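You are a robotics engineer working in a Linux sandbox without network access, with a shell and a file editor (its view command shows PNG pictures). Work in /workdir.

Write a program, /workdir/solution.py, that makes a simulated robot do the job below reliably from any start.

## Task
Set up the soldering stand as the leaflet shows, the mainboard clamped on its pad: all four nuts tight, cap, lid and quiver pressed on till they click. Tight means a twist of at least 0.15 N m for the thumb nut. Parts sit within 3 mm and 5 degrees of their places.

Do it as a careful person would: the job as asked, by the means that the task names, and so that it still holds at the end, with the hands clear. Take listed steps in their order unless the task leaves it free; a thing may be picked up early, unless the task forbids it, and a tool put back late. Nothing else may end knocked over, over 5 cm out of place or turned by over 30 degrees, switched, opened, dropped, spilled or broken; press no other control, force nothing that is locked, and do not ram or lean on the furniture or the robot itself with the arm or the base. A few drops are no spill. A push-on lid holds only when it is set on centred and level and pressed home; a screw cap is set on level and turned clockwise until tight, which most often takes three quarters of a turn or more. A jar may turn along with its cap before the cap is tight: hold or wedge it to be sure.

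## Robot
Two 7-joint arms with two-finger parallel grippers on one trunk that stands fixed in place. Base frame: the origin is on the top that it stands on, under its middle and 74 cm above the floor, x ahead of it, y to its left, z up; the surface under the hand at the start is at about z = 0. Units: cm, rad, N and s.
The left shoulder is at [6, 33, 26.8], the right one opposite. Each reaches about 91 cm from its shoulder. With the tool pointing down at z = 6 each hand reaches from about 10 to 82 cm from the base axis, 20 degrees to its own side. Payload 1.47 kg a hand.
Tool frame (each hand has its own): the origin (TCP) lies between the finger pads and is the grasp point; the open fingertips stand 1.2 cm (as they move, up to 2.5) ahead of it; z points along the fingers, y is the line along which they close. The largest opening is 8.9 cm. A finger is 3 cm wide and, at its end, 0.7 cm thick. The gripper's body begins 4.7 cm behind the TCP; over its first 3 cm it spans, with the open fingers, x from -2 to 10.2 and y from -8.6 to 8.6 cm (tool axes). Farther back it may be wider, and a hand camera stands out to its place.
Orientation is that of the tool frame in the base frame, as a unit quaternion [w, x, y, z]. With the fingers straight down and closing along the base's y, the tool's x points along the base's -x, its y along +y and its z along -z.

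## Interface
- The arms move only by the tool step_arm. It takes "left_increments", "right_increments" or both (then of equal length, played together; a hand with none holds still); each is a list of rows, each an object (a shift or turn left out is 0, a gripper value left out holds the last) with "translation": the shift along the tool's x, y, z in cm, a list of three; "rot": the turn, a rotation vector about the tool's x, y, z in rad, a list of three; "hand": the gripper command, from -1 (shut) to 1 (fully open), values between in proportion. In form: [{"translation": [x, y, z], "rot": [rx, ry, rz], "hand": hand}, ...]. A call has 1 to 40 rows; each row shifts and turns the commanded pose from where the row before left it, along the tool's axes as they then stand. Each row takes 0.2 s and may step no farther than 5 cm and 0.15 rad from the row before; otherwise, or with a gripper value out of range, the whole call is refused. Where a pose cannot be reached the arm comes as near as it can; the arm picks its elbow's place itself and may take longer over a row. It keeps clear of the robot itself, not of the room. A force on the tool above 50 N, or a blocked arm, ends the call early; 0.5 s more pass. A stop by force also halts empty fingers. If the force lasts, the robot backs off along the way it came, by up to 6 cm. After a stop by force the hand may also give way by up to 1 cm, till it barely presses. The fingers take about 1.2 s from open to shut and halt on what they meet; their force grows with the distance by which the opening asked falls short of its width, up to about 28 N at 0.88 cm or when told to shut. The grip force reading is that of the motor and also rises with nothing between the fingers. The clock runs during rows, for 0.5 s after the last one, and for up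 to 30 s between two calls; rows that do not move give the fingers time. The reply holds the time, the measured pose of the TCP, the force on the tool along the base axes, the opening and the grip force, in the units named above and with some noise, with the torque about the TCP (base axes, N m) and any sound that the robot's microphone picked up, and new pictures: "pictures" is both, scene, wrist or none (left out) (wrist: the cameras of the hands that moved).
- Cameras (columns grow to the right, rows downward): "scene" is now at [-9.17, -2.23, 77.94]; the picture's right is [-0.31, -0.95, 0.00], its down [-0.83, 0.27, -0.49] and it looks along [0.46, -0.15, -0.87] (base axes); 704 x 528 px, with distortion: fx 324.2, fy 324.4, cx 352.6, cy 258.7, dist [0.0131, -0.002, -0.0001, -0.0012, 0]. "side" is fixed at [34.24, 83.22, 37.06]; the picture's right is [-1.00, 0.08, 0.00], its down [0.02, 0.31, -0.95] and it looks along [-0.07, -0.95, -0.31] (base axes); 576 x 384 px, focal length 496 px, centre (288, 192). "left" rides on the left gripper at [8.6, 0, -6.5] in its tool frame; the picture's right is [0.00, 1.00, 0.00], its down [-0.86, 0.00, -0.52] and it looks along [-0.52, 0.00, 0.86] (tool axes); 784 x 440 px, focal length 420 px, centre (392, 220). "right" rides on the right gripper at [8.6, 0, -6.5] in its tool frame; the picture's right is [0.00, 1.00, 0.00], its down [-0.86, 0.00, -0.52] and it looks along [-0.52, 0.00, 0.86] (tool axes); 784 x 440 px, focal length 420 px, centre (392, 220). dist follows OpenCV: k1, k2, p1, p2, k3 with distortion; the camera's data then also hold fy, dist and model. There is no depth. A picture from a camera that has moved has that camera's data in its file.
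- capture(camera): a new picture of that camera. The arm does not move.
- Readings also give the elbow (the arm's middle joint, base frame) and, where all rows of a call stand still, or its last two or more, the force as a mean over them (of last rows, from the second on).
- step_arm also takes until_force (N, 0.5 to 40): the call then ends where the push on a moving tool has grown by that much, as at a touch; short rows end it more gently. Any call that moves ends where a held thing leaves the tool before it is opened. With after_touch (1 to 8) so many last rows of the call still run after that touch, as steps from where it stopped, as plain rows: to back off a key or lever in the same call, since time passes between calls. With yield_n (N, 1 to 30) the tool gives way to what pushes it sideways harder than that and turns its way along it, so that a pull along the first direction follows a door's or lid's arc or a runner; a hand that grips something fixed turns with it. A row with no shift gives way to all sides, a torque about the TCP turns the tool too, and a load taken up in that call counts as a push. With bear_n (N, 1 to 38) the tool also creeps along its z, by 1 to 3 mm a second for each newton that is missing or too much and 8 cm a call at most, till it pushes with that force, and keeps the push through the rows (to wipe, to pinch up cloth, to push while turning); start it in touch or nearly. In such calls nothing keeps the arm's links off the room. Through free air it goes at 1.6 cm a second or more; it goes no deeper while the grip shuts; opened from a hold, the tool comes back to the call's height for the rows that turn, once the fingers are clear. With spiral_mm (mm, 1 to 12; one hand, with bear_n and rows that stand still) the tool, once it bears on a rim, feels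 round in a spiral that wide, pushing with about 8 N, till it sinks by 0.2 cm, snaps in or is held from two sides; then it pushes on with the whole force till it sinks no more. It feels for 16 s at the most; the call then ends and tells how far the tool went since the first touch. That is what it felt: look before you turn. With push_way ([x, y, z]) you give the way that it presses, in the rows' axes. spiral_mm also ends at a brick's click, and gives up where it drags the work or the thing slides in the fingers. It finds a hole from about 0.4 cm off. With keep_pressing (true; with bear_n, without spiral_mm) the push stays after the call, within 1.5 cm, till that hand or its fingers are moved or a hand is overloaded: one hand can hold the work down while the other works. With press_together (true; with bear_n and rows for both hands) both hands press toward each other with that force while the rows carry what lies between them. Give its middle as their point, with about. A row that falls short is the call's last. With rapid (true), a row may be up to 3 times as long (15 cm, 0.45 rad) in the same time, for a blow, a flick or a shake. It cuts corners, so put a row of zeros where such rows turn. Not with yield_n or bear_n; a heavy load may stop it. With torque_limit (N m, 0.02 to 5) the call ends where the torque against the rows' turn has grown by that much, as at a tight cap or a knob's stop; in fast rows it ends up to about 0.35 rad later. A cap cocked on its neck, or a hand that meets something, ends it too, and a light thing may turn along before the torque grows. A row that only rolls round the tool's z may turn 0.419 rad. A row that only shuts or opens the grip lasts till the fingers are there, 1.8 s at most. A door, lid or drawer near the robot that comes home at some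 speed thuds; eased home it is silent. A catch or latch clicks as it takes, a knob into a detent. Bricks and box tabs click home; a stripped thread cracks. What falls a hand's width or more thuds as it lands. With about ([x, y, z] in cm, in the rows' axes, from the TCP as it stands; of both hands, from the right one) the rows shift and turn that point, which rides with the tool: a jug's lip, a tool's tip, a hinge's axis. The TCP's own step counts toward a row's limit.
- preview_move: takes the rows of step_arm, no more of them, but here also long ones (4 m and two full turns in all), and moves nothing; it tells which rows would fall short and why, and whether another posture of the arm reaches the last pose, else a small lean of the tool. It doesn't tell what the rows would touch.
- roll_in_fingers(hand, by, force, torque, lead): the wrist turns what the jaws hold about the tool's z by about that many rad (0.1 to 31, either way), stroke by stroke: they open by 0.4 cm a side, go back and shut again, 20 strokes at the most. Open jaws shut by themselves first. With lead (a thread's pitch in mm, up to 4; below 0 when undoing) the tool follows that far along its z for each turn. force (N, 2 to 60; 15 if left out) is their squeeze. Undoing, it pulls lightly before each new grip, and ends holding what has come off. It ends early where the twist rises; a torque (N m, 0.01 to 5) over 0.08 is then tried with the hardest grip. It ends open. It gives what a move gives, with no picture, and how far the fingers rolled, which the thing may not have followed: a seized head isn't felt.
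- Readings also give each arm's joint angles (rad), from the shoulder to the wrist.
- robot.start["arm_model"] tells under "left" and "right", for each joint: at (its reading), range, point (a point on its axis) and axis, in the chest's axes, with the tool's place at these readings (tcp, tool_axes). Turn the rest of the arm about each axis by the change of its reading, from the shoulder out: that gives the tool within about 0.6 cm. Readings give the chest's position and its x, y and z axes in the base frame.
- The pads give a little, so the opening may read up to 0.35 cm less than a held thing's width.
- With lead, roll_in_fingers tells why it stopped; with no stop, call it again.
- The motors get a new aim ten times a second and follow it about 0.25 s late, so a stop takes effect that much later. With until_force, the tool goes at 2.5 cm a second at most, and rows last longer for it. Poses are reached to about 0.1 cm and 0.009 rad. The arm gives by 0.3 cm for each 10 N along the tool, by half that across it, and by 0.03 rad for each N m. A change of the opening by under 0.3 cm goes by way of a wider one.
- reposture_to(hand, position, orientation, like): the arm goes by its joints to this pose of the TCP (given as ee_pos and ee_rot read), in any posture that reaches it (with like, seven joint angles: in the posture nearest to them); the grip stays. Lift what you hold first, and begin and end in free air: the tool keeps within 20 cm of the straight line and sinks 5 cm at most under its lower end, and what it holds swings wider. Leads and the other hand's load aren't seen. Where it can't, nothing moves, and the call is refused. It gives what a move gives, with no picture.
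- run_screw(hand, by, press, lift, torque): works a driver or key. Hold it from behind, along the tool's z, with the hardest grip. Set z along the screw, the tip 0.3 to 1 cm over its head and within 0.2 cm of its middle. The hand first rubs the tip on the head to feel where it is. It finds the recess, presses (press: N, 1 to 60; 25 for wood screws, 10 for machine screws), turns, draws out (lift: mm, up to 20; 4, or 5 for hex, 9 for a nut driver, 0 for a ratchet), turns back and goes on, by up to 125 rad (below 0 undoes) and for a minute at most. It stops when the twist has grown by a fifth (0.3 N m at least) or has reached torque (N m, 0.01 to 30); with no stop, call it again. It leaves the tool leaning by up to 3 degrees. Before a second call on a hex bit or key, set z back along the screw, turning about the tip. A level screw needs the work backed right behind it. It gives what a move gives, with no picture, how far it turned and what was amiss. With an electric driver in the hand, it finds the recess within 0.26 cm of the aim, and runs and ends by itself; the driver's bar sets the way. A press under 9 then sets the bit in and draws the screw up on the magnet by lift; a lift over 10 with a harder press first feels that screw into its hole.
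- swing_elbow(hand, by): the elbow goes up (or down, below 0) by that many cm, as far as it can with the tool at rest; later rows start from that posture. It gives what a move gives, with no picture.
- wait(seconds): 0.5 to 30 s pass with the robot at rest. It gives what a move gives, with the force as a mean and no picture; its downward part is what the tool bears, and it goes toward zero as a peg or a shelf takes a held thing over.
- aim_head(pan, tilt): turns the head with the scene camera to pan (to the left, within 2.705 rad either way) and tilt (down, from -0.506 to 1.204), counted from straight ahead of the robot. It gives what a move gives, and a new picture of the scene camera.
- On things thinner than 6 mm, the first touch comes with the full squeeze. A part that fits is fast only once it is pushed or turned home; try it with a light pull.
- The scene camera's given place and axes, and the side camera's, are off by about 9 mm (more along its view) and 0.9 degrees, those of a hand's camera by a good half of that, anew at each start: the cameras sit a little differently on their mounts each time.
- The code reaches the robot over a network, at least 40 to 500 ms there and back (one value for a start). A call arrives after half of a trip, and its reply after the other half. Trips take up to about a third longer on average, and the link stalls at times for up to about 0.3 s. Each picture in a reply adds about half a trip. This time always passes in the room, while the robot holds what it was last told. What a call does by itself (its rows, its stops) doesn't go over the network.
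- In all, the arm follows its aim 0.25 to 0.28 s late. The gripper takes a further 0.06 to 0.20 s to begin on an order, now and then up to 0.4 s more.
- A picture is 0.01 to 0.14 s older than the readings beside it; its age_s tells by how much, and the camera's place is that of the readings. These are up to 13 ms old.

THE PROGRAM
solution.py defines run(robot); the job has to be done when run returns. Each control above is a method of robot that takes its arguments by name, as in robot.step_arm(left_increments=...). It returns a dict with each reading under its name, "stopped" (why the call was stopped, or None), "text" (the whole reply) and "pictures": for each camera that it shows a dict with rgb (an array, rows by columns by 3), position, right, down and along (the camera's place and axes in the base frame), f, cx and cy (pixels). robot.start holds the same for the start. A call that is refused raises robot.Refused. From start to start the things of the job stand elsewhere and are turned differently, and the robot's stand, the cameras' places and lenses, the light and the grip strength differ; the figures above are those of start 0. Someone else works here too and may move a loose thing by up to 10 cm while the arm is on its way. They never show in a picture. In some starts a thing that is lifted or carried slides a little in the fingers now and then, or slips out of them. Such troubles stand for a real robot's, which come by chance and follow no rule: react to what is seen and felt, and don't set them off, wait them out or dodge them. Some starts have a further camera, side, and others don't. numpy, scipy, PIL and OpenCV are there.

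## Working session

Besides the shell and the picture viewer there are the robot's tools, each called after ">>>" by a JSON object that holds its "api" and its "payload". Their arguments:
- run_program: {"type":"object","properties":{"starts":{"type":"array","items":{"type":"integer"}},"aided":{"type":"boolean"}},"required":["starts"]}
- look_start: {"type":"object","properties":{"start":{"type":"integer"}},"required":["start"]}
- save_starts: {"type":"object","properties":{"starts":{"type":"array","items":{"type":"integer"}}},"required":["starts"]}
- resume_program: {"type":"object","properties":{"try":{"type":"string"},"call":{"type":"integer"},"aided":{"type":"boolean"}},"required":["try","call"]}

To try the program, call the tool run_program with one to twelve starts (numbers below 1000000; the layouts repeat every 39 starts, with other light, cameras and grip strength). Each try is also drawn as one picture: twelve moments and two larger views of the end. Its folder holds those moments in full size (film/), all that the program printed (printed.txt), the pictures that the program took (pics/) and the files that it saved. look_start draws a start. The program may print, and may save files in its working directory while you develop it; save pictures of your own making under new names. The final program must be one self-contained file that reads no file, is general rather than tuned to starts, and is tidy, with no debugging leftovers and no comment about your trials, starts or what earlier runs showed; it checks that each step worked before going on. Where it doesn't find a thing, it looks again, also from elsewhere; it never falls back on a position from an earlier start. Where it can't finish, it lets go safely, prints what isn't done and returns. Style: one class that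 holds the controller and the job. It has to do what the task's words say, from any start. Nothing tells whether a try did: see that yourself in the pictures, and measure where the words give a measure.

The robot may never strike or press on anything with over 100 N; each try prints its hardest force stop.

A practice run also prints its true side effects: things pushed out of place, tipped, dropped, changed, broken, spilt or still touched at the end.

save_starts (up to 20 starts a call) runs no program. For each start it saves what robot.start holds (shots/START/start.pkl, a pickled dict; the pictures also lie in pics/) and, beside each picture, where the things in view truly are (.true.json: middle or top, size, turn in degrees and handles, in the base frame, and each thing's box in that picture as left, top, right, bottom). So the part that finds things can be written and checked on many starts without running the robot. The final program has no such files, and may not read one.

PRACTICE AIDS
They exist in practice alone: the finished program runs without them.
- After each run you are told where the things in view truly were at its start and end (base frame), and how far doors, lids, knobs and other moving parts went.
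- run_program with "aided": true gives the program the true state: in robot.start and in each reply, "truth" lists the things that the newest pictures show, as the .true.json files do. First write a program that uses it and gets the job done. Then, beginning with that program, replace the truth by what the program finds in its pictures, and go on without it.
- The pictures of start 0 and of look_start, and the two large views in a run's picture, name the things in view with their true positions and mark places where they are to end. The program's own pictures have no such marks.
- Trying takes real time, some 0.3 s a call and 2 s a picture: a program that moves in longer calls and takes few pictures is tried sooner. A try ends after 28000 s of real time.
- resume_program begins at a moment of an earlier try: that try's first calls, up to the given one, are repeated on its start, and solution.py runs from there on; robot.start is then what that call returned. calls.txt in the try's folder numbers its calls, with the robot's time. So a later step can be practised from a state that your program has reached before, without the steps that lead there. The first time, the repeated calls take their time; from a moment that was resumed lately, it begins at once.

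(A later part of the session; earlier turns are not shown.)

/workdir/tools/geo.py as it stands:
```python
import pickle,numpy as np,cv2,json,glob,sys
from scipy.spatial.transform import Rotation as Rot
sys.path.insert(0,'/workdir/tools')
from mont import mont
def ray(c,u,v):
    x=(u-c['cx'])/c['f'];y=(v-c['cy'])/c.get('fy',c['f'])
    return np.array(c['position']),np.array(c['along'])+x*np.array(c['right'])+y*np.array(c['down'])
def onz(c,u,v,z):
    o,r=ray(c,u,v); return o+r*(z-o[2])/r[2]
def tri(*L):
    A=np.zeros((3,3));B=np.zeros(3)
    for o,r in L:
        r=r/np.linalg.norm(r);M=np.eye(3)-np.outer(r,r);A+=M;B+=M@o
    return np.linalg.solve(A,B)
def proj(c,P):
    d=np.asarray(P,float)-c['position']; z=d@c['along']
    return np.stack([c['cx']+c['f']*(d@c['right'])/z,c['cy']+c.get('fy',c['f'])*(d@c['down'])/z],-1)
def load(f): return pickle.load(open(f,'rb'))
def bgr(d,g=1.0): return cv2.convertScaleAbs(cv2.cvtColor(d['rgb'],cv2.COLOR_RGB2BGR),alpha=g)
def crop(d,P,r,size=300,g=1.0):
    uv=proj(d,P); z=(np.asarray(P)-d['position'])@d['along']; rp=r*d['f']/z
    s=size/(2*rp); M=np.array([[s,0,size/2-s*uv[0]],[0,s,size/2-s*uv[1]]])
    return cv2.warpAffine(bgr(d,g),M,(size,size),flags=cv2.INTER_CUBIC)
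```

```bash
cd /workdir && cat src/40_survey.py src/50_plan.py
```

```text
    # ------------------------------------------------------------ looking round

    def obstacles(self, but=None, near=None):
        """Solids of all that stands on the bench, or of that near a point."""
        solids = joined([self.trays, self.racks, self.others(but)])
        if near is None:
            return solids
        size = np.hypot(np.linalg.norm(solids["half"], axis=1), solids["height"])
        return solids[np.linalg.norm(solids["pose"][:, :2, 3] - near[:2], axis=1) < size + 17]

    def hand_gap(self, poses, width, solids):
        """For each tool pose, the least distance of the hand from the bench and from some solids."""
        poses = np.reshape(poses, (-1, 4, 4))
        points = hand_points(width) @ poses[:, :3, :3].transpose(0, 2, 1) + poses[:, None, :3, 3]
        return np.minimum(distance_to(solids, points), points[..., 2] - self.level).min(1)

    def setbacks(self, arm, poses):
        """For each tool pose, how often one much like it has not worked out."""
        counts = np.zeros(len(poses))
        for pose in (pose for whose, pose in self.shunned if whose == arm):
            counts += ((np.linalg.norm(poses[:, :3, 3] - pose[:3, 3], axis=1) < 3.0)
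                       & (np.linalg.norm(poses[:, :3, :3] - pose[:3, :3], axis=(1, 2)) < 0.6))
        return counts

    def arms_for(self, point):
        """Both arms, first the one to which a point lies handier."""
        return sorted(ARMS, key=lambda arm: 7 * self.parked(arm)
                      + abs(np.linalg.norm(point[:2] - self.chains[arm].points[0, :2]) - 40))

    @staticmethod
    def aimed(point, yaw, lean, distance):
        """The tool pose whose camera looks at a point from a distance."""
        pose = hand_down((0, 0, 0), yaw, lean)
        return shifted(pose, point - carry(pose @ CAMERA_MOUNT, (0, -0.06 * distance, distance)))

    def vantages(self, arm, point, distance, count, apart, leans=(0.0, 0.5, 0.9, -0.25), but=None):
        """Some poses that the arm can take to see a point from ways well apart."""
        outward = np.arctan2(*(point - self.chains[arm].points[0])[1::-1])
        solids, chosen = self.obstacles(but, point), []
        for lean, more in [(lean, more) for more in (0, 6, 14) for lean in leans]:
            for turn in (1.9, 4.4, 3.14, 0.9, 5.4, 2.5, 3.8, 1.4, 4.9, 0.4, 5.9):
                pose = self.aimed(point, outward + turn + np.pi, lean, distance + more)
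                eye = (pose @ CAMERA_MOUNT)[:3, 3]
                if (all(apart(pose @ CAMERA_MOUNT, other @ CAMERA_MOUNT) for other in chosen)
                        and not self.setbacks(arm, pose[None])[0]
                        and self.on_bench(point + UP, eye) and ray_hits(solids, eye, point[None] + UP - eye).min(initial=9) > 0.9
                        and self.hand_gap([pose, self.overhead(arm, pose)], OPEN, self.obstacles(near=point)).min() > 2.0
                        and self.posture(arm, [self.overhead(arm, pose), pose])[1] > 0.8):
                    chosen.append(pose)
                    if len(chosen) == count:
                        return chosen
        return chosen

    def views_from(self, arm, poses):
        if poses and self.width(arm) < OPEN - 0.5 and not len(self.load[arm]):
            self.rise(arm)
            self.grip(arm, OPEN)
        return [self.look(arm) for pose in poses if self.travel(arm, pose, pictures="wrist")]

    def views_on(self, point, but=None, distance=21.0):
        """Two close views of a point, or as many as can be had."""
        def apart(one, other):
            return one[:3, 2] @ other[:3, 2] < 0.82

        views = []
        for arm in self.arms_for(point):
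            poses = self.vantages(arm, point, distance, 2, apart, but=but)
            views += self.views_from(arm, poses[:2 - len(views)])
            if len(views) == 2:
                break
        return views

    def sweep(self, aside=0.0):
        """Pictures straight down from high up, along the whole workplace."""
        views = []
        for y in self.room.right + np.linspace(18, BENCH_WIDTH - 4, 7):
            point = np.array([self.room.back - 41 + aside, y, 0.0])
            for arm in self.arms_for(point) if abs(y) > 15 else [ARMS[int(y < 0)], ARMS[int(y >= 0)]]:
                got = self.views_from(arm, [self.aimed(point, np.pi / 2, CAMERA_LEAN, 46.0)])
                views += got
                if got:
                    break
        return views

    def map_mat(self, views):
        """Let the hand cameras' view of the mat, and so of the room, replace the head's."""
        seen, mat = np.zeros((2, *self.mat.shape), bool)
        for view in views:
            shows = self.visible(view, FLOOR.reshape(-1, 3)).reshape(mat.shape)
            seen |= shows
            mat |= shows & (self.likeness(self.sample(view.colours, self.pixels(view, FLOOR)), "mat") > 0.5)
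        self.mat = np.where(seen, ndimage.binary_opening(mat, np.ones((3, 3))), self.mat)
        self.room = self.room_from(self.mat)

    def calibrate(self, arm):
        """Find how a hand's camera sits on its mount, from pictures of the base taken at many angles."""
        def apart(one, other):
            return np.linalg.norm(turn_of(one @ inverse(other))) > 0.85

        middle = self.middle(self.base)
        poses = self.vantages(arm, middle, 23.0, 4, apart, leans=(0.0, 0.3))
        poses += self.vantages(arm, middle, 25.0, 6 - len(poses), apart, leans=(1.0, 0.7))
        outward = np.arctan2(*(middle - self.chains[arm].points[0])[1::-1])
        poses.sort(key=lambda pose: (np.arctan2(pose[1, 0], pose[0, 0]) - outward + np.pi) % (2 * np.pi))
        return self.solve_mount(self.views_from(arm, poses))

    def solve_mount(self, views):
        pose, loose = self.base.pose, (self.base.pose, np.eye(4), np.array([0, 0, 10, 2e4, 2e4, 0]))
        fits = [self.fit(BASE, pose, [view], reaches=(1.8, 1.4, 1.0, 0.6, 0.4, 0.2, 0.1), prior=loose) for view in views]
        matches = [self.match(BASE, own, view, NOTHING, 0.1) for view, (own, met) in zip(views, fits) if met > 0.45]
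        self.note("calibration", [round(met, 2) for _, met in fits])
        if len(matches) < 3:
            return False
        for span in (60.0, 12.0, 4.0):
            for match in matches:
                match.span = span
            pose = self.adjust(BASE, pose, matches, calibrate=True)
        for reach in (0.3, 0.15, 0.1):
            pose = self.adjust(BASE, pose, [self.match(BASE, pose, view, NOTHING, reach) for view in views], calibrate=True)
        met = self.fit(BASE, pose, views, reaches=())[1]
        self.note(views[0].arm, "mount", self.mount[views[0].arm][:3, 3].round(2), turn_of(self.mount[views[0].arm]).round(4),
                  "base", pose[:3, 3].round(3), turn_of(pose).round(4), round(met, 2))
        if met > 0.5:
            self.level = (pose[2, 3] + self.level * len(self.calibrated)) / (1 + len(self.calibrated))
            self.base.pose = laid_flat(pose, self.level)
            self.calibrated.add(views[0].arm)
        return met > 0.5

    def take_stock(self, views):
        """Find the trays and the parts in the views of a sweep."""
        for kind in KINDS[1:]:
            hidden = self.solids_of(self.things)
            for thing in self.find(kind, views, hidden, kind.count):
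                if kind in TRAYS:
                    fits = [(*self.identify(tray, views, self.middle(thing), hidden), tray) for tray in TRAYS]
                    pose, _, tray = max(fits, key=lambda fit: fit[1])
                    self.trays = joined([self.trays, placed(tray.solids, laid_flat(pose, self.level))])
                else:
                    self.things.append(thing)
                    if thing.score > SURE and carry(thing.pose, kind.hull)[:, 2].min() > kind.lies - 0.4:
                        self.racks = joined([self.racks, placed(kind.rack, thing.pose)])

    def level_under(self, point):
        """The height of the mat or the tray under a point."""
        return TRAY_TOP if distance_to(self.trays, np.r_[point[:2], self.level + TRAY_TOP / 2]) < 0 else 0.0

    def settled(self, kind, pose):
        """A fitted pose, laid flat where it is nearly so, and turned to show its tilt about its own y."""
        if kind.reversible and pose[2, 2] < 0:
            pose = pose @ kind.same[len(kind.same) // 2]
        lowest = kind.hull[:, 2].min()
        for level in [self.level_under(pose[:3, 3])] + [kind.lies] * bool(len(kind.rack)):
            if kind.size * tilt_of(pose) < 0.22 and abs(pose[2, 3] + lowest - level - self.level) < 0.25:
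                return laid_flat(pose, self.level + level - lowest)
        return pose if kind.fold else pose @ frame(turn=UP * np.arctan2(pose[2, 1], pose[2, 0]))

    def others(self, thing):
        return self.solids_of(other for other in self.things if other is not thing and other is not self.held)

    def forget(self, thing):
        self.things = [other for other in self.things if other is not thing]

    def relocate(self, thing, pose):
        """Note a thing's new pose; the base takes along what is seated on it."""
        for other in self.things if thing is self.base else ():
            if other.seat:
                other.pose = pose @ inverse(thing.pose) @ other.pose
        thing.pose = pose

    def locate(self, thing):
        """Look closely at where a thing should be, and round about; tells whether it was found."""
        kind, pose = thing.kind, thing.pose
        hidden = NOTHING if thing is self.base else self.solids_of(
            other for other in self.things if other is not thing and (other.seen or other.score > max(SURE, thing.score)))
        for _ in range(2):
            middle = carry(pose, kind.middle)
            views = self.views_on(middle, thing, max(21.0, 2.2 * kind.size))
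            pose, thing.score = self.identify(kind, views, middle, hidden, tries=5, known=[pose])
            self.note("locate", kind.name, pose[:3, 3].round(2), round(np.degrees(tilt_of(pose))), round(thing.score, 2))
            if thing.score > SURE:
                self.relocate(thing, self.settled(kind, pose))
                thing.seen, own = True, self.solids_of([thing])
                self.things = [other for other in self.things if other.seen
                               or (distance_to(own, carry(other.pose, other.kind.cores)) < 0).mean(1).max() < 0.2]
                return True
            nearby = self.find(kind, views, hidden, 1)
            if not nearby or nearby[0].score < SURE - 0.1:
                break
            pose = nearby[0].pose
        return False

    def check_neighbours(self, thing):
        """Look closely at what seems to be in a thing's way, and forget what is not there."""
        for other in list(self.things):
            near = np.linalg.norm(self.middle(other) - self.middle(thing)) < thing.kind.size + other.kind.size + 5
            if near and other is not thing and other is not self.base and not other.seat and not self.locate(other):
                self.forget(other)

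    def find_base(self):
        """Look for the base where it was, or else all over the workplace."""
        if self.locate(self.base):
            return True
        for aside in SWEEPS:
            for found in self.find(BASE, self.sweep(aside), NOTHING, 1):
                self.relocate(self.base, found.pose)
                if self.locate(self.base):
                    return True
        return False

    def seek(self, seat):
        """A loose part for a seat, looked at closely; None if several sweeps show none."""
        kind, place = seat.kind, self.seat_pose(seat)[:3, 3]
        for aside in (None, *SWEEPS):
            if aside is None:
                guesses = [thing for thing in self.things if thing.kind is kind and thing.seat is None]
            else:
                sure = self.solids_of(thing for thing in self.things if thing.seat or thing.score > SURE + 0.1)
                guesses = self.find(kind, self.sweep(aside), sure, 4)
            for thing in sorted(guesses, key=lambda thing: 0.2 * thing.misses - thing.score
                                - 9 * (np.linalg.norm(thing.pose[:3, 3] - place) < kind.size + 2)):
                self.forget(thing)
                if self.locate(thing):
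                    self.things.append(thing)
                    return thing
        return None

    # --------------------------------------------------------- planning grasps

    @staticmethod
    def holds(kind, any_way):
        """Ways to hold a part, best first: their cost, the grip's width and the tool's pose in the part's frame."""
        found = []
        for rank, grip in enumerate(kind.grips):
            leans, offsets, reaches = grip.leans, grip.offsets, grip.reaches
            if any_way:
                leans, offsets = range(-180, 180, 10), (0.0, 0.7, -0.7, 1.1, -1.1)
                reaches = sorted({*reaches, 0.4, 0.7} - {0.0}, reverse=True)
            for lean, offset, reach in product(leans, offsets, reaches):
                hold = (hand_down(UP * grip.height, grip.spin, np.radians(lean))
                        @ frame((-offset, 0, reach - fingertip(grip.width))))
                cost = 0.4 * abs(offset) + 1.5 * (reaches[0] - reach) + 0.15 * rank
                found.append((cost + (0 if any_way else 0.15 * leans.index(lean)), grip.width, hold))
        return sorted(found, key=lambda entry: entry[0])

    def pose_costs(self, poses, widths, solids, need=0.07):
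        """What speaks against each tool pose: its slant and a lack of room for the hand; inf if there is none."""
        costs = np.full(len(poses), np.inf)
        slant = np.arccos(np.clip(-poses[:, 2, 2], -1, 1))
        fair = np.flatnonzero((slant < 1.33) & (np.abs(poses[:, 2, 1]) < 0.55) & (poses[:, 2, 0] > -0.6))
        for width, above in [*product(widths, [0.0]), *product([max(widths)], (2.0, HOVER))]:
            if len(fair):
                fair = fair[self.hand_gap(frame(above * UP) @ poses[fair], width, solids) > need]
        if len(fair):
            room = self.hand_gap(frame(0.3 * UP) @ poses[fair], max(widths), solids)
            costs[fair] = 1.5 * slant[fair] + 2 * np.abs(poses[fair, 2, 1]) + 4 * np.maximum(0, 0.4 - room)
        return costs

    def handiest(self, arm, poses, costs, lift, known):
        """The cheapest of some tool poses that the arm can take, coming from lift off it: its cost and index."""
        outward = poses[:, :2, 3] - self.chains[arm].points[0, :2]
        costs = (costs + 3 * self.setbacks(arm, poses) + 0.15 * (1 - (poses[:, :2, 0] * unit(outward)).sum(1))
                 + 0.04 * np.maximum(0, np.linalg.norm(outward, axis=1) - 52))
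        balls = HAND_BALLS[:, :3] @ poses[:, :3, :3].transpose(0, 2, 1) + poses[:, None, :3, 3]
        gaps = np.minimum(self.column_gap(balls, SELF_MARGINS[arm]), self.room_gap(balls)) - HAND_BALLS[:, 3]
        costs[gaps.min(1) < 0.6] = np.inf
        best = np.inf, None
        for k in np.argsort(costs):
            if costs[k] >= best[0]:
                break
            key = (arm, *np.round(poses[k, :3, 3] / 2.5), *np.round(poses[k, :3, :3].ravel() * 12))
            if key not in known:
                hover = shifted(poses[k], lift)
                known[key] = self.posture(arm, [self.overhead(arm, hover), hover, poses[k]])[1]
            if known[key] > 0.6:
                best = min(best, (costs[k] + 0.4 * max(0.0, 1.5 - known[key]), k))
        return best

    def put_costs(self, thing, seat, puts, width, need=0.07):
        """As pose_costs, for letting go of a thing in a seat or, with none, on the mat."""
        lifted = frame(UP * (seat.drop if seat else 0.2)) @ puts
        return self.pose_costs(lifted, (width, width + 0.8), self.obstacles(thing, puts[0, :3, 3]), need)

    def lead_in(self, seat):
        """From where a part ends to where it is sighted before it goes there."""
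        return UP * HOVER if seat is None else self.seat_pose(seat)[:3, 2] * (seat.entry + 1.5)

    def plan(self, thing, seat, goals, arms, any_way=False):
        """The best way to take a thing with one hand and put it down, or None.

        goals gives the poses it may end in, and their costs, for an arm and a way to hold it.
        """
        kind, best, known = thing.kind, None, {}
        starts = thing.pose @ kind.same
        here = self.obstacles(thing, self.middle(thing))
        for cost, width, hold in self.holds(kind, any_way):
            if best and cost >= best.cost - 0.3:
                break
            picks = starts @ hold
            openings = [(self.pose_costs(picks, (width, width + play), here) + 0.5 * (1.4 - play), width + play)
                        for play in (1.4, 0.7)]
            pick_costs = np.min([costs for costs, _ in openings], axis=0)
            for rank, arm in enumerate(arms):
                least, limit = cost + 0.1 * rank, best.cost if best else np.inf
                if least + pick_costs.min() >= limit:
                    continue
                pick_cost, i = self.handiest(arm, picks, pick_costs, UP * HOVER, known)
                if least + pick_cost >= limit:
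                    continue
                for ends, extra in goals(arm, hold):
                    costs = extra + self.put_costs(thing, seat, ends @ hold, width)
                    put_cost, j = self.handiest(arm, ends @ hold, costs, self.lead_in(seat), known)
                    if least + pick_cost + put_cost < limit:
                        best = SimpleNamespace(cost=least + pick_cost + put_cost, arm=arm, seat=seat, width=width,
                                               opening=min(openings, key=lambda entry: entry[0][i])[1],
                                               start=starts[i], hold=hold, end=ends[j])
                        break
        return best

    def seat_pose(self, seat):
        return self.base.pose @ seat.pose

    def seat_poses(self, seat):
        return self.seat_pose(seat) @ spins(seat.kind.fold or 24)

    def hands_for(self, thing):
        return [arm for arm in self.arms_for(self.middle(thing)) if arm in self.calibrated]

    def plan_direct(self, thing, seat):
        return self.plan(thing, seat, lambda arm, hold: [(self.seat_poses(seat), 0.0)], self.hands_for(thing))

    def best_end(self, thing, seat, arm, width, hold, need=0.07):
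        """The cost of bringing a part, held in some way, into its seat, and how it is then turned."""
        ends = self.seat_poses(seat)
        costs = self.put_costs(thing, seat, ends @ hold, width, need)
        cost, best = self.handiest(arm, ends @ hold, costs, self.lead_in(seat), {})
        return cost, None if best is None else ends[best]

    def server(self, thing, seat):
        """The arm that can best put a part into its seat."""
        return min(self.hands_for(thing), key=lambda arm: min(
            cost + self.best_end(thing, seat, arm, width, hold)[0] for cost, width, hold in self.holds(thing.kind, False)[:12]))

    def free_spots(self, thing, arms):
        """Bare places on the mat that some arms reach with ease, best first."""
        room = np.minimum(ndimage.distance_transform_edt(self.mat) * 0.5,
                          distance_to(self.obstacles(thing), FLOOR))[::2, ::2].ravel()
        spots = FLOOR[::2, ::2].reshape(-1, 3)
        spans = np.array([np.linalg.norm(spots[:, :2] - self.chains[arm].points[0, :2], axis=1) for arm in arms])
        costs = np.maximum(0, np.abs(spans - 44) - 8).sum(0) + 5 * np.maximum(0, spans - 62).sum(0)
        costs += 4 * np.maximum(0, thing.kind.size + 5.5 - room) + 0.05 * np.linalg.norm(spots - self.middle(thing), axis=1)
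        costs += 3 * np.maximum(0, 16 - np.minimum(self.room_gap(spots), self.column_gap(spots)))
        costs[(room < thing.kind.size + 1.2) | (spots[:, 0] < 12)] = np.inf
        kept = []
        for k in np.argsort(costs)[:1500]:
            if np.isfinite(costs[k]) and all(np.linalg.norm(spots[k] - spot) > 7 for spot in kept):
                kept.append(spots[k] + self.level * UP)
        return kept[:3]

    def plan_detour(self, thing, seat):
        """A way to stand a thing on the bare mat or, failing that, to lay it there on its side or as it lies."""
        kind, server = thing.kind, self.server(thing, seat)
        spots = {arm: self.free_spots(thing, (arm, server)) for arm in self.calibrated}

        def tipped(tilts):
            return lambda hold: [(frame(turn=np.radians(tilt) * hold[:3, 1]), cost) for tilt, cost in tilts]

        def goals(attitudes, arm, hold):
            rests, costs = zip(*attitudes(hold))
            rests = [shifted(rest, -np.r_[carry(rest, kind.middle)[:2], carry(rest, kind.hull)[:, 2].min()]) for rest in rests]
            return [(np.concatenate([frame(spot) @ spins(12) @ rest for rest in rests]), np.repeat(costs, 12))
                    for spot in spots[arm]]

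        upright = tipped([(tilt, abs(tilt) / 12) for tilt in (0, 10, -10, 20, -20) + (30, -30) * (kind is SPACER)])
        first = tipped([(90, 0.0), (-90, 0.0)]) if kind is IRON or tilt_of(thing.pose) > 2.0 else upright
        for attitudes in (first, lambda hold: [(thing.pose @ same, 0.0) for same in kind.same[::4]]):
            plan = self.plan(thing, None, lambda arm, hold: goals(attitudes, arm, hold), self.hands_for(thing), True)
            if plan:
                return plan
        return None
```

```bash
cd /workdir && cat src/60_handle.py src/90_dev.py ex4.py mk.sh build.sh
```

```text
    # ------------------------------------------------------- taking and putting

    def follow(self, thing, view):
        """Refit a resting thing's place and turn on one picture; tells whether it shows there."""
        kind = thing.kind
        weights = np.array([0, 0, 1e3 if kind is BASE else 1e5, 1e7, 1e7, 0])
        nudges = [(0.3 * x, 0.3 * y, 0, 0) for x, y in ((1, 0), (-1, 0), (0, 1), (0, -1))]
        pose, met = self.refit(kind, view, self.others(thing), (thing.pose, np.eye(4), weights), nudges)
        self.note("follow", kind.name, (pose - thing.pose)[:3, 3].round(2), round(yaw_of(pose @ inverse(thing.pose)), 3), round(met, 2))
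        if met < (0.5 if kind is BASE else 0.42):
            return False
        self.relocate(thing, pose)
        return True

    def follow_hold(self, thing, plan, view, fresh=False):
        """Refit how a part sits between the fingers: freshly gripped it is still at the height where it lay."""
        kind, expected = thing.kind, view.tool @ inverse(plan.hold)
        if fresh:
            weights = np.array([1e2, 2e3, 1e5, 1e5, 2e4, 1e3])
            nudges = [(0, y, 0, turn) for y in (0, 0.2, -0.2) for turn in (0, 0.06, -0.06) if kind.fold]
            nudges += [(0.3, 0, 0, 0), (-0.3, 0, 0, 0)]
        else:
            weights = np.array([3e3, 2e3, 3e3, 1e5, 2e4, 1e3])
            nudges = [(0, 0, 0.35, 0), (0.35, 0, 0, 0), (-0.35, 0, 0, 0), (0, 0, 0.7, 0)]
        pose, met = self.refit(kind, view, NOTHING, (expected, view.tool, weights), nudges)
        self.note("hold", kind.name, carry(inverse(view.tool) @ pose, kind.middle).round(2), 'change', (carry(inverse(view.tool) @ pose, kind.middle) - carry(inverse(plan.hold), kind.middle)).round(2), turn_of(inverse(view.tool) @ pose @ inverse(expected) @ view.tool).round(3), round(met, 2))
        if met > 0.35:
            plan.hold = inverse(pose) @ view.tool
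        return met > 0.35

    def holding(self, plan):
        return plan.width - 0.6 < self.width(plan.arm) < plan.width + 0.35

    def lower(self, arm, pose, force=3.0, stride=0.12):
        """Go gently to a pose, or till something is touched; gives what is left of the way."""
        self.move(arm, pose, stride, until_force=force)
        return pose[:3, 3] - self.pose(arm)[:3, 3]

    def push(self, arm, shift, force, stride=0.12):
        """Go gently by a shift from where the tool is, or till the hand meets a force."""
        self.aim = {}
        self.lower(arm, shifted(self.pose(arm), shift), force, stride)

    def unload(self, arm):
        self.load[arm], self.held = np.zeros((0, 3)), None

    def let_go(self, arm, width, way=UP):
        self.grip(arm, width)
        self.unload(arm)
        self.move(arm, shifted(self.pose(arm), way * HOVER), 1.0, pictures="wrist")

    def seize(self, thing, plan):
        """Grip a part as planned; tells whether it is between the fingers."""
        arm, thing.pose = plan.arm, plan.start
        pick = thing.pose @ plan.hold
        plan.way = unit(UP - pick[:3, 1] * pick[2, 1])
        if not self.travel(arm, shifted(pick, plan.way * HOVER), pick):
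            return False
        self.grip(arm, plan.opening, pictures="wrist")
        if not self.follow(thing, self.look(arm)):
            return False
        if not self.close_on(thing, plan):
            self.shunned.append((arm, pick))
            self.let_go(arm, plan.opening, plan.way)
            return False
        view = self.look(arm)
        hand = inverse(view.tool) @ thing.pose
        gripped = UP * carry(plan.hold, UP * fingertip(plan.width))[2]
        plan.hold = inverse(shifted(hand, (0, -carry(hand, gripped)[1], 0)))
        self.follow_hold(thing, plan, view, fresh=True)
        thing.pose, plan.pick = view.tool @ inverse(plan.hold), self.pose(arm)
        self.load[arm], self.held = carry(inverse(plan.hold), thing.kind.hull[::7]), thing
        return True

    def lift(self, plan):
        """Lift a gripped part, or let it be if it resists; tells whether it came."""
        arm = plan.arm
        self.lower(arm, shifted(plan.pick, plan.way * HOVER), 9.0, 0.45)
        if self.now["stopped"] and self.holding(plan) and (self.pose(arm) - plan.pick)[2, 3] < HOVER - 1:
            self.lower(arm, plan.pick)
            self.let_go(arm, plan.opening, plan.way)
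            return False
        return self.holding(plan)

    def close_on(self, thing, plan):
        """Lower the open fingers round a part and shut them; tells whether it is between them."""
        arm, way, pick = plan.arm, plan.way, thing.pose @ plan.hold
        self.lower(arm, shifted(pick, way * 1.4), 4.0, 0.5)
        if self.now["stopped"]:
            return False
        short = -self.lower(arm, pick) @ way
        if short > 0.12 and not self.now["stopped"]:
            self.push(arm, -way * short, 3.0)
        if (self.pose(arm) - pick)[:3, 3] @ way > 0.35:
            return False
        self.grip(arm, 0.0, pictures="wrist")
        return self.holding(plan)

    def set_down(self, thing, plan, put):
        """Carry a held part to a pose of the tool at which it stands on the bench, and leave it there."""
        arm = plan.arm
        if self.travel(arm, shifted(put, UP * 1.5), put) and self.holding(plan):
            self.lower(arm, shifted(put, UP * -0.4), 2.0)
            thing.pose = self.pose(arm) @ inverse(plan.hold)
            self.let_go(arm, plan.width + 0.8)

    def free_hand(self, thing, plan):
        """Put down a part that is still held, where it came from or on the bare mat; or note where it fell."""
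        arm, lowest = plan.arm, carry(plan.pick @ inverse(plan.hold), thing.kind.hull)[:, 2].min()
        lowered = shifted(plan.pick, -np.r_[plan.pick[:2, 3], lowest])
        for put in [plan.pick] + [shifted(turn @ lowered, spot) for spot in self.free_spots(thing, [arm]) for turn in spins(4)]:
            if self.held and self.holding(plan):
                self.set_down(thing, plan, put)
        if self.held and self.holding(plan):
            self.push(arm, -UP * self.pose(arm)[2, 3], 3.0, 0.4)
            self.let_go(arm, plan.width + 0.8)
        elif not self.held:
            return
        self.unload(arm)
        below = self.pose(arm) @ inverse(plan.hold)
        thing.pose = shifted(below, UP * (self.level - carry(below, thing.kind.hull)[:, 2].min()))

    # ------------------------------------------------------ seating and fastening

    def line_up(self, thing, plan):
        """Bring a held part over its seat and sight both; tells whether it is ready to go in."""
        arm, seat = plan.arm, plan.seat
        base_fresh = False
        for _ in range(4):
            put = plan.end @ plan.hold
            there = self.travel(arm, shifted(put, self.lead_in(seat)), put, pictures="wrist")
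            if not self.holding(plan):
                return False
            if there:
                view, end = self.look(arm), inverse(self.base.pose) @ plan.end
                if not self.follow_hold(thing, plan, view):
                    return False
                if self.follow(self.base, view) or base_fresh:
                    plan.end = self.base.pose @ end
                    return True
                base_fresh = self.find_base()
            plan.end = self.best_end(thing, seat, arm, plan.width, plan.hold, -0.15)[1]
            if plan.end is None or not self.holding(plan):
                return False
        return False

    def insert(self, plan):
        """Feel a part that is lined up into its seat, as far as it goes freely; tells whether it went in."""
        arm, seat, put, way = plan.arm, plan.seat, plan.end @ plan.hold, plan.end[:3, 2]
        slack = seat.drop + {None: 0.13, "click": 0.35, "screw": seat.entry + 0.2}[seat.fix]

        def short():
            self.note("   short", (self.pose(arm) - put)[:3, 3].round(2), self.now[arm + "_wrist_force"], str(self.now["stopped"])[26:70], self.now.get("heard") or "")
            return (self.pose(arm) - put)[:3, 3] @ way

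        self.lower(arm, shifted(put, way * (seat.entry + 0.5)), 4.0, 0.3)
        if not self.now["stopped"]:
            self.lower(arm, shifted(put, way * -0.3), stride=0.12 if seat.entry < 3 else 0.2)
        left = short()
        for feel in (False, True, False):
            if not self.holding(plan) or left > seat.entry + 0.4:
                return False
            if feel and (left > slack or seat.fix == "screw"):
                self.play(arm, [{}] * 3, bear_n=8.0, spiral_mm=3.5, push_way=(-way @ self.pose(arm)[:3, :3]).tolist())
                left = short()
            elif left > slack:
                self.push(arm, -way * (left + 0.5), 7.0)
                left = short()
        return self.holding(plan) and (seat.entry - 0.45 if seat.fix == "screw" else -0.6) < left <= slack

    def clicked(self):
        return bool(self.sounds) and any(word in self.sounds[-1] for word in ("snap", "click"))

    def press_home(self, plan):
        """Press a held part that is in its seat till it clicks."""
        for force in (12.0, 17.0, 22.0):
            if not self.clicked():
                self.push(plan.arm, -plan.end[:3, 2] * (0.5 + force / 25), force, 0.08)
                self.note("   pressed", force, (self.pose(plan.arm) - plan.end @ plan.hold)[:3, 3].round(2), self.now[plan.arm + "_wrist_force"], str(self.now["stopped"])[26:70], self.sounds)
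        return self.clicked()

    def screw_down(self, thing, plan):
        """Run a held nut down its stud and tighten it; one that jams early is run off again."""
        arm, rolled, stops = plan.arm, 0.0, 0
        while stops < 2 and rolled < 2 * NUT_RUN:
            self.order("roll_in_fingers", hand=arm, by=31.0, force=15.0, torque=NUT_TORQUE, lead=NUT_PITCH)
            stroke = abs(self.now.get("fingers rolled", 0.0))
            tight = "twist" in (self.now["stopped"] or "")
            self.note("   rolled", stroke, (self.pose(arm) - plan.end @ plan.hold)[:3, 3].round(2), self.now["stopped"], self.now.get("heard") or "")
            if not tight and (self.now["stopped"] or stroke < 1.0):
                return False
            rolled, thing.rolled = rolled + stroke, thing.rolled + stroke
            stops = stops + 1 if tight and (stops == 0 or stroke < 1.5) else int(tight)
        if stops and thing.rolled < 0.6 * NUT_RUN:
            for _ in range(int(thing.rolled / 12) + 1):
                self.order("roll_in_fingers", hand=arm, by=-12.0, force=25.0, lead=-NUT_PITCH)
            thing.rolled = 0.0
            return False
        return stops > 0

    def sits(self, thing, seat, view):
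        """Whether a part shows at its seat: in one picture or, failing that, in two more."""
        expected = thing.pose
        for _ in range(2):
            off = inverse(expected) @ thing.pose if self.follow(thing, view) else None
            if off is not None and np.linalg.norm(off[:3, 3]) < 0.2 and np.linalg.norm(turn_of(off)) < 0.06:
                return True
            thing.pose = expected
            end = inverse(self.base.pose) @ expected
            if not self.follow(self.base, view):
                break
            thing.pose = expected = self.base.pose @ end
        return self.examine(thing, self.views_on(self.middle(thing), thing))

    def examine(self, thing, views):
        """Whether some views show a part within the job's tolerance of where it is believed to be."""
        kind, end = thing.kind, inverse(self.base.pose) @ thing.pose
        level = self.base.pose, np.eye(4), np.array([0, 0, 0, 1e6, 1e6, 0])
        pose, met = self.fit(BASE, self.base.pose, views, self.others(self.base), (0.5, 0.3, 0.15, 0.1), level)
        if met > 0.5:
            self.relocate(self.base, pose)
        expected = self.base.pose @ end
        loose = expected, np.eye(4), np.array([10, 10, 10, 2e3, 2e3, 10])
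        thing.pose, met = self.fit(kind, expected, views, self.others(thing), (0.4, 0.25, 0.15, 0.1, 0.07), loose)
        off = np.linalg.norm(carry(thing.pose, kind.middle) - carry(expected, kind.middle))
        turned = np.linalg.norm(turn_of(inverse(expected) @ thing.pose))
        self.note("examine", kind.name, (carry(thing.pose, kind.middle) - carry(expected, kind.middle)).round(2), round(np.degrees(turned), 1), round(met, 2))
        return met > 0.42 and off < (0.6 if kind is IRON else 0.3) and turned < np.radians(6)

    def bring_in(self, thing, plan):
        """Carry a held part to its seat and put it in; tells whether it went in."""
        for _ in range(3):
            if not self.line_up(thing, plan):
                return False
            if self.insert(plan):
                return True
            if not self.holding(plan):
                return False
            self.lower(plan.arm, shifted(plan.end @ plan.hold, self.lead_in(plan.seat)), 9.0, 0.4)
        return False

    def finish(self, thing, plan):
        """Fasten a held part that is in its seat, and let go; tells whether it sits."""
        arm, seat = plan.arm, plan.seat
        thing.fast = self.press_home(plan) if seat.fix == "click" else self.screw_down(thing, plan) if seat.fix else False
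        if thing.kind is IRON:
            self.skyline = 19.5
        self.let_go(arm, plan.width + 0.8, -self.pose(arm)[:3, 2] if thing.kind is IRON else UP)
        thing.pose = plan.end
        return self.sits(thing, seat, self.look(arm)) and (thing.fast or not seat.fix)

    def off_seat(self, thing, seat):
        """How far a part's middle is beside and above its seat, and by what angle it is turned from it."""
        offs = inverse(self.seat_pose(seat)) @ thing.pose @ thing.kind.same
        turns = [np.linalg.norm(turn_of(off)) if thing.kind.fold else tilt_of(off) for off in offs]
        shift = carry(offs[np.argmin(turns)], thing.kind.middle) - thing.kind.middle
        return np.linalg.norm(shift[:2]), shift[2], min(turns)

    # ------------------------------------------------------------------ the job

    def prepare(self):
        """Get to know the room, the cameras and where everything lies; tells whether the base was found."""
        for arm in ARMS:
            self.park(arm)
        self.measure_room()
        for aside in SWEEPS:
            views = self.sweep(aside)
            self.map_mat(views)
            self.things = self.find(BASE, views, NOTHING, 1)
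            if self.things:
                self.base = self.things[0]
                self.base.seen = True
                for arm in ARMS:
                    if arm not in self.calibrated:
                        self.calibrate(arm)
            if len(self.calibrated) == 2 or (self.things and self.calibrated and aside == SWEEPS[-1]):
                self.take_stock(views)
                return True
        return False

    def fill(self, seat):
        """Bring a part into a seat, by way of the bare mat if it lies awkwardly; tells whether that worked."""
        for _ in range(8):
            thing = self.seek(seat)
            if thing is None:
                return False
            if self.attempt(thing, seat):
                turn = yaw_of(inverse(self.seat_pose(seat)) @ thing.pose)
                thing.pose, thing.seat = self.seat_pose(seat) @ frame(turn=UP * turn), seat
                return True
        return False

    def attempt(self, thing, seat):
        """Take the next step with a part that has just been found; tells whether it now sits in its seat."""
        beside, above, turned = self.off_seat(thing, seat)
        if np.hypot(beside, above) < 0.27 and turned < 0.08 and (thing.fast or not seat.fix):
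            return True
        entered = seat.fix and beside < 0.3 and above < seat.entry + 0.1 and turned < 0.12
        thing.misses += 1
        plan = self.plan_direct(thing, seat) or (None if entered else self.plan_detour(thing, seat))
        self.note("plan", seat.kind.name, *(() if plan is None else (plan.arm, 'direct' if plan.seat else 'detour', round(plan.cost, 2), inverse(plan.hold)[:3, 3].round(2), 'lean', round(np.degrees(np.pi - tilt_of(plan.hold))), 'slants', [round(np.degrees(np.pi - tilt_of(p @ plan.hold))) for p in (plan.start, plan.end)], 'to', plan.end[:3, 3].round(1), round(np.degrees(tilt_of(plan.end))), 'entered' * bool(entered))))
        if plan is None:
            self.check_neighbours(thing)
        if plan is None or not self.seize(thing, plan):
            return False
        self.sounds = []
        if entered:
            plan.end = self.seat_pose(seat) @ frame(turn=UP * yaw_of(inverse(self.seat_pose(seat)) @ thing.pose))
            return self.finish(thing, plan)
        if self.lift(plan):
            if plan.seat is None:
                thing.misses -= 1
                self.set_down(thing, plan, plan.end @ plan.hold)
            elif self.bring_in(thing, plan):
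                return self.finish(thing, plan)
        self.free_hand(thing, plan)
        return False

    def inspect(self):
        """Look over the stand; a part that does not show in its seat counts as loose again."""
        views = self.views_on(self.middle(self.base), self.base, 27.0)
        for thing in [thing for thing in self.things if thing.seat and thing.kind not in (PAD, SPACER)]:
            pose = inverse(self.base.pose) @ thing.pose
            if not self.examine(thing, views):
                thing.pose = self.base.pose @ pose
                if not self.examine(thing, self.views_on(self.middle(thing), thing)):
                    thing.seat = None

    def empty_seats(self):
        return [seat for seat in SEATS if not any(thing.seat is seat for thing in self.things)]

    def work(self):
        """Do the whole job, in the leaflet's order, and tell what is left undone."""
        if self.prepare() and all(self.fill(seat) for seat in SEATS):
            self.inspect()
            all(self.fill(seat) for seat in self.empty_seats())
        for arm in ARMS:
            self.park(arm)
        undone = [seat.kind.name for seat in self.empty_seats()]
        print("Not done: " + ", ".join(undone) if undone else "The stand is set up.")

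    def note(self, *a):
        print(round(self.now['t'], 1), f'#{_N[0]}', *a, flush=True)


import json as _json, sys as _sys, pickle as _pickle, base64 as _b64, zlib as _zlib
_LOG = []
_N = [0]
_TEXTS = []
_look = SolderingStand.look
def _dev_look(self, arm):
    view = _look(self, arm)
    _LOG.append(dict(arm=arm, width=self.width(arm), position=list(map(float, self.now['pictures'][arm]['position'])), t=self.now['t'], call=_N[0],
                     tag=getattr(self, 'tag', ''), caller=_sys._getframe(1).f_code.co_name))
    _json.dump(_LOG, open('looks.json', 'w'))
    return view
SolderingStand.look = _dev_look
_order = SolderingStand.order
def _stack():
    import traceback
    return [f.name for f in traceback.extract_stack()][::-1]
def _dev_order(self, control, **k):
    r = _order(self, control, **k)
    refused = str(r['stopped']).startswith('refused')
    _N[0] += not refused
    arm = k.get('hand') or ('left' if 'left_increments' in k else 'right')
    rows = k.get(arm + '_increments', [])
    who = '<'.join(n for n in _stack() if n not in ('play', 'move', '_dev_order', '_stack', '<genexpr>', '<listcomp>', '_dev_look'))[:28]
    opts = {a: b for a, b in k.items() if a not in ('left_increments', 'right_increments', 'position', 'orientation', 'like', 'hand', 'push_way', 'pictures')}
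    extra = [l for l in r['text'].split('\n') if not l.startswith(('t:', 'left_', 'right_', 'chest', 'head pan', 'stopped in', 'left joints', 'right joints'))]
    if refused: extra = []
    if control == 'reposture_to':
        q = self.joints(arm)
        extra.append(f"q{q.round(2).tolist()}")
        if refused or np.abs(q - k['like']).max() > .1:
            extra.append(f"LIKE{np.round(k['like'], 2).tolist()} pos{np.round(k['position'], 1).tolist()} other{self.joints(self.other(arm)).round(2).tolist()}")
            self.note('POSTURE', r['stopped'], *extra)
    elif r['stopped'] and 'as much as was asked' not in r['stopped'] and 'sank' not in r['stopped'] and 'twist' not in r['stopped'] or 'reach' in r['text'] or r.get('heard') not in (None, 'snap'):
        self.note('ODD', control, who, r['stopped'], *extra)
    with open('log.txt', 'a') as f:
        f.write(f"#{_N[0]} t{r['t']:.1f} {control} {arm[0]} n{len(rows)} {who} {opts} -> {np.round(self.pose(arm)[:3, 3], 2).tolist()} F{r[arm + '_wrist_force']} w{r[arm + '_width']} g{r[arm + '_gripper_force']} | {str(r['stopped']).split('; the commanded')[0].replace('stopped in ', '').replace('the force on the tool changed by as much as was asked', 'TOUCH')} | {' / '.join(extra)[:600]}\n")
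    return r
SolderingStand.order = _dev_order
_KEEP = ('mat', 'mount', 'tint', 'trays', 'racks', 'offset', 'calibrated', 'skyline', 'shunned', 'level')
def _dump(s, name):
    _pickle.dump(dict({k: getattr(s, k) for k in _KEEP}, room=s.room.__dict__, call=_N[0],
                      things=[dict(t.__dict__, kind=t.kind.name, seat=None if t.seat is None else [x is t.seat for x in SEATS].index(True)) for t in s.things]), open(name, 'wb'))
def _restore(s, st):
    for k in _KEEP: setattr(s, k, st.get(k, 0.07))
    s.room = SimpleNamespace(**st['room']); _N[0] = st['call']
    s.things = [SimpleNamespace(**dict({'misses': 0, 'seen': t['seat'] is not None or t['kind'] == 'base', 'fast': False, 'rolled': 0.}, **t) | dict(kind={k.name: k for k in KINDS}[t['kind']], seat=None if t['seat'] is None else SEATS[t['seat']])) for t in st['things']]
    s.base = s.things[0]
np.set_printoptions(suppress=True, linewidth=200)
def _which(robot, starts):
    return min(starts, key=lambda n: np.abs(np.subtract(starts[n], robot.start['left_ee_pos'] + robot.start['right_ee_pos'])).sum())
def run(robot):
    s=SolderingStand(robot);k=0
    try:
        if 'STATE' in globals(): _restore(s,_pickle.loads(_zlib.decompress(_b64.b64decode(STATE))))
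        elif not s.prepare(): s.note('NO BASE');return
        failed=[]
        for k,seat in enumerate(SEATS):
            if any(t.seat is seat for t in s.things) or k<globals().get('FIRST',0): continue
            if k>globals().get('LAST',99): break
            if 8<=k<12 and any(2<=j<8 for j in failed): continue
            _dump(s,f'state{k}.pkl'); s.tag=f'{k} {seat.kind.name}'; s.note('=====',s.tag)
            if not s.fill(seat): s.note('FAILED',s.tag); failed.append(k)
            if len(failed)>2: break
        _dump(s,f'state{k+1}.pkl')
        s.tag='inspect';s.note('===== inspect');s.inspect()
        for a in ARMS: s.park(a)
        s.note('RESULT undone',[x.kind.name for x in s.empty_seats()],'failed',failed)
    finally: print(' '*3000)
#!/bin/bash
# mk.sh tail [state.pkl] [python line] : dev build, maybe with an embedded state
cd /workdir; cat src/90_dev.py $1 > /tmp/tail.py
if [ -n "$2" ]; then python3 -c "
import sys,zlib,base64,pickle
b=open('$2','rb').read();print('STATE=',base64.b64encode(zlib.compress(b)),file=open('/tmp/tail.py','a'));print('resume at call',pickle.loads(b)['call'])"; fi
echo "$3" >> /tmp/tail.py; ./build.sh /tmp/tail.py; python3 -c "import solution"
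#!/bin/bash
# build.sh [tail file] : solution.py from src/
cd /workdir; cat src/[0-8]*.py ${1:-src/90_dev.py} > solution.py
```

```bash
cd /workdir && cat tools/lg.py tools/cl.sh tools/vis.py; python3 tools/lg.py 013_start67 90 700 "" 70
```

```text
import sys,re,glob
run,a,b=sys.argv[1],float(sys.argv[2]),float(sys.argv[3]);only=sys.argv[4] if len(sys.argv)>4 else None;N=int(sys.argv[5]) if len(sys.argv)>5 else 70
d=sorted(glob.glob(f'/workdir/runs/*{run}'))[-1];prev=None;out=[]
for l in open(d+'/printed.txt'):
    m=re.match(r'([\d.]+) #(\d+) (.*)',l)
    if not m:
        if l.strip(): out.append(l.strip()[:200])
        continue
    t=float(m[1]);x=m[3]
    if not a<=t<=b: continue
    if x.startswith('    ') and not x.strip().startswith(('short','pressed','rolled')) and not (only and 'FIND' in only): continue
    if x.startswith('POSTURE None'):
        q=[list(map(float,s.split(','))) for s in re.findall(r'(?:q|LIKE)\[([^\]]*)\]',x)]
        if max(abs(u-v) for u,v in zip(*q))<.45: continue
    if only and not re.search(only,x): continue
    x=re.sub(r'\s+',' ',x).replace('[ ','[').replace(' ]',']').replace('0.','.').replace(', ',',')
    x=re.sub(r'\S*\): the force on the tool changed[ a-z]*','T',x);x=re.sub(r'; the commanded pose.*','',x);x=re.sub(r' other\[.*','',x);x=x.replace('<attempt<fill<run<','').replace('step_arm ','')
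    if x[:24]==prev and 'POSTURE' in x: continue
    prev=x[:24];out.append(f'{t:.0f}#{m[2]} {x[:190]}')
print('\n'.join(out[:N]));print('...',len(out)) if len(out)>N else 0
#!/bin/bash
# cl.sh run a b : calls a..b of log.txt
d=$(ls -d /workdir/runs/*$1 | tail -1)
awk -v a=$2 -v b=$3 '{n=substr($1,2)+0} n>=a && n<=b' $d/log.txt | sed "s/step_arm //; s/{}//; s/'until_force': //; s/, /,/g; s/| None//; s/<[a-z_<]*//; s/(.* hand)//; s/reposture_to/RP/" | cut -c1-${4:-150}
import sys,time; sys.path.insert(0,'/workdir/tools'); sys.path.insert(0,'/workdir')
from geo import load,mont,glob,json
from solution import *
np.set_printoptions(suppress=True,linewidth=160,precision=2)
def stand(n):
    return SolderingStand(SimpleNamespace(start=load(f'/workdir/shots/{n%39}/start.pkl')))
def draw(s,view,kind,pose,size=220,r=None,g=1.3,txt='',hidden=NOTHING):
    c=carry(pose,kind.middle);eye=s.camera(view)[:3,3];u=s.pixels(view,c);r=r or kind.size*1.15+.6
    k=size/(2*r*420/np.linalg.norm(c-eye));A=np.array([[k,0,size/2-k*u[0]],[0,k,size/2-k*u[1]]])
    im=cv2.warpAffine(cv2.convertScaleAbs(view.image[...,::-1],alpha=g),A,(size,size),flags=cv2.INTER_CUBIC)
    m=s.match(kind,pose,view,hidden,0.)
    if m:
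        for p in s.pixels(view,carry(pose,m.points))@A[:,:2].T+A[:,2]: cv2.circle(im,(int(p[0]*8),int(p[1]*8)),7,(255,0,255),-1,cv2.LINE_AA,3)
    cv2.putText(im,txt,(2,12),0,.4,(0,255,255),1)
    return im
def classmap(s,view):
    cols=dict(mat=(60,90,60),white=(230,230,230),grey=(255,200,120),slate=(120,120,120),black=(200,0,200),red=(0,0,255),orange=(0,120,255),gold=(0,180,220),yellow=(0,255,255),blue=(255,80,0),green=(0,255,0))
    out=np.zeros(view.image.shape,np.uint8)
    for p,c in cols.items(): out[s.likeness(view.colours,p)>.5]=c
    return out
def survey(n):
    s=stand(n);sv=load(sorted(glob.glob(f'/workdir/runs/*_start{n}/survey.pkl'))[-1]);s.room=SimpleNamespace(**sv['room'])
    return s,[s.view_of(w['arm'],w['pic'],8.88) for w in sv['views']]
import os
KIND={k.name:k for k in KINDS}
import solution
def looks(s,d):
    L=json.load(open(d+'/looks.json'));P=[f for f in sorted(glob.glob(d+'/pics/*.json')) if 'scene' not in f and 'side' not in f and 'true' not in f];C=[json.load(open(f)) for f in P]
    def view(i):
        l=L[i];k=min(range(len(P)),key=lambda k:np.abs(np.subtract(C[k]['position'],l['position'])).sum()+1e-4*abs(k-i));c=dict(C[k]);c['rgb']=cv2.imread(P[k][:-5]+'.png')[...,::-1].copy()
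        v=s.view_of(l['arm'],c,l['width']);v.log=l;v.file=P[k][:-5]+'.png';return v
    return L,view
def replay(run,state='state0.pkl'):
    d=glob.glob(f'/workdir/runs/{run}*')[0];s=stand(int(d.split('start')[-1]));solution._restore(s,load(state if '/' in state else f'{d}/{state}'))
    return s,*looks(s,d)
def plane(s,v,pose,hx,hy,z,k=20,g=1.3):
    X,Y=np.meshgrid(np.arange(-hx,hx,1/k),np.arange(hy,-hy,-1/k));P=carry(pose,np.stack([X,Y,X*0+z],-1))
    return cv2.convertScaleAbs(cv2.remap(v.image[...,::-1].copy(),*np.float32(np.moveaxis(s.pixels(v,P),-1,0)),cv2.INTER_CUBIC),alpha=g)
def overlay(s,v,items,g=1.5):
    im=cv2.convertScaleAbs(v.image[...,::-1],alpha=g)
    for kind,pose,hidden in items:
        m=s.match(kind,pose,v,hidden,0.)
        if m:
            for p,q in zip(s.pixels(v,carry(pose,m.points)),m.weight**.5/(1+(m.miss/1.2)**4)): cv2.circle(im,(int(p[0]*8),int(p[1]*8)),9,(0,255,0) if q>.5 else (0,0,255),-1,cv2.LINE_AA,3)
    return im
94#49 calibration [np.float64(.87),np.float64(.86),np.float64(.84),np.float64(.88),np.float64(.8),np.float64(.77)]
94#49 right mount [-.37 -.14 .82] [-.0004 .0093 -.0019] base [23.301 -21.981 .07] [.0037 -.0045 -1.5622] .81
94#49 ===== 0 pad
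142#56 locate pad [37.44 19.03 .34] 3 .9
142#56 plan pad left direct .43 [. . 2.4] lean 0 slants [3,0] to [23.3 -2.5 1.] 0 
150#60 follow pad [-.01 . .] -.004 .84
158#63 hold pad [.11 -.01 2.07] change [.01 -.01 -.] [-.002 -.007 -.004] .81
166#67 hold pad [.09 -.01 2.06] change [-.02 . -.01] [-.003 -. -.001] .85
166#67 follow base [-.02 .07 .01] -.002 .43
176#72 locate base [23.33 -21.94 .03] 0 .46
222#93 locate base [23.32 -21.93 .06] 0 .46
272#117 locate base [23.34 -21.92 .02] 0 .47
316#139 locate base [23.34 -21.92 .06] 0 .79
329#144 locate pad [19.36 -8.69 1.24] 16 .07
419#196 FAILED 0 pad
419#196 ===== 1 mainboard
432#200 locate mainboard [17.57 .77 1.5] 1 .65
432#200 plan mainboard right direct .17 [-. . 1.7] lean 0 slants [0,0] to [23.3 -2.4 2.] 0 
444#205 follow mainboard [.01 -.09 .] -.008 .74
451#208 hold mainboard [.01 .08 1.86] change [.05 .08 -.] [. -.009 -.021] .69
460#212 hold mainboard [.03 .09 1.85] change [.01 .01 -.01] [.001 -.003 .002] .68
460#212 follow base [-.04 -.01 .04] .002 .75
465#214  short [-.01 .04 -.29] [.5,.0,.1] 
468#216 follow mainboard [-.09 .01 -.] .021 .37
468#216 follow base [. -.03 -.01] -.0 .82
468#216 follow mainboard [-.09 .04 -.] .021 .37
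468#216 follow base [. -. -.] -.0 .82
481#222 examine mainboard [.07 .02 -.54] 1.8 .54
493#226 locate mainboard [23.32 -2.34 1.25] 1 .83
493#226 plan mainboard
508#230 locate mainboard [23.33 -2.31 1.22] 1 .82
508#230 plan mainboard
523#234 locate mainboard [23.96 -19.47 1.64] 8 .64
523#234 plan mainboard
538#238 locate mainboard [23.54 -19.9 1.48] 1 .67
538#238 plan mainboard right direct 1.14 [-. . 2.22] lean 0 slants [0,0] to [23.3 -2.5 2.] 0 
546#241 follow mainboard [-.28 .09 .] -.017 .41
559#247 locate mainboard [23.54 -19.88 1.5] 2 .67
559#247 plan mainboard right direct 1.14 [-. . 2.22] lean 0 slants [0,0] to [23.3 -2.5 2.] 0 
567#250 follow mainboard [-.28 .06 -.] -.026 .4
579#256 locate mainboard [24.63 -18.95 1.5] 1 .68
579#256 plan mainboard right direct 2.46 [-1.2 . 2.22] lean 0 slants [0,0] to [23.3 -2.5 2.] 0 
585#259 follow mainboard [-. -.13 .] .014 .4
601#265 locate mainboard [24.6 -18.96 1.46] 1 .68
601#265 plan mainboard right direct 2.51 [-1.2 . 2.22] lean 0 slants [0,0] to [23.3 -2.5 2.] 0 
607#268 follow mainboard [.01 -.13 .] .001 .41
607#268 FAILED 1 mainboard
607#268 ===== 2 spacer
624#275 locate spacer [37.68 -7.09 .07] 0 .87
624#275 plan spacer right direct .01 [. . 2.77] lean 0 slants [0,0] to [19.3 -17.7 1.1] 0 
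632#279 follow spacer [-.02 -. .] -.0 .82
638#282 hold spacer [-.04 -. 2.32] change [-.08 -.01 -.] [. -.002 -.] .55
646#285 POSTURE refused: it found no way there; nothing moved q[1.41,-.31,-.48,2.51,1.27,-.06,-1.2] LIKE[2.13,-.53,-.95,2.61,2.6,-.94,-2.34] pos[19.8,-17.1,14.0]
673#297 locate spacer [39.72 -3.47 .41] 30 .78
673#297 plan spacer left direct 2.27 [-.21 . 2.93] lean 20 slants [12,20] to [19.3 -17.7 1.1] 0 
683#302 follow spacer [-.02 -.01 -.] -.014 .6
691#305 hold spacer [-.02 -.01 2.41] change [.03 -.01 .] [-.002 . -.001] .36
699#309 hold spacer [-.03 -.01 2.41] change [-.01 -. -.] [. -.003 .] .52
699#309 follow base [-.01 .1 -.01] -.002 .78
```

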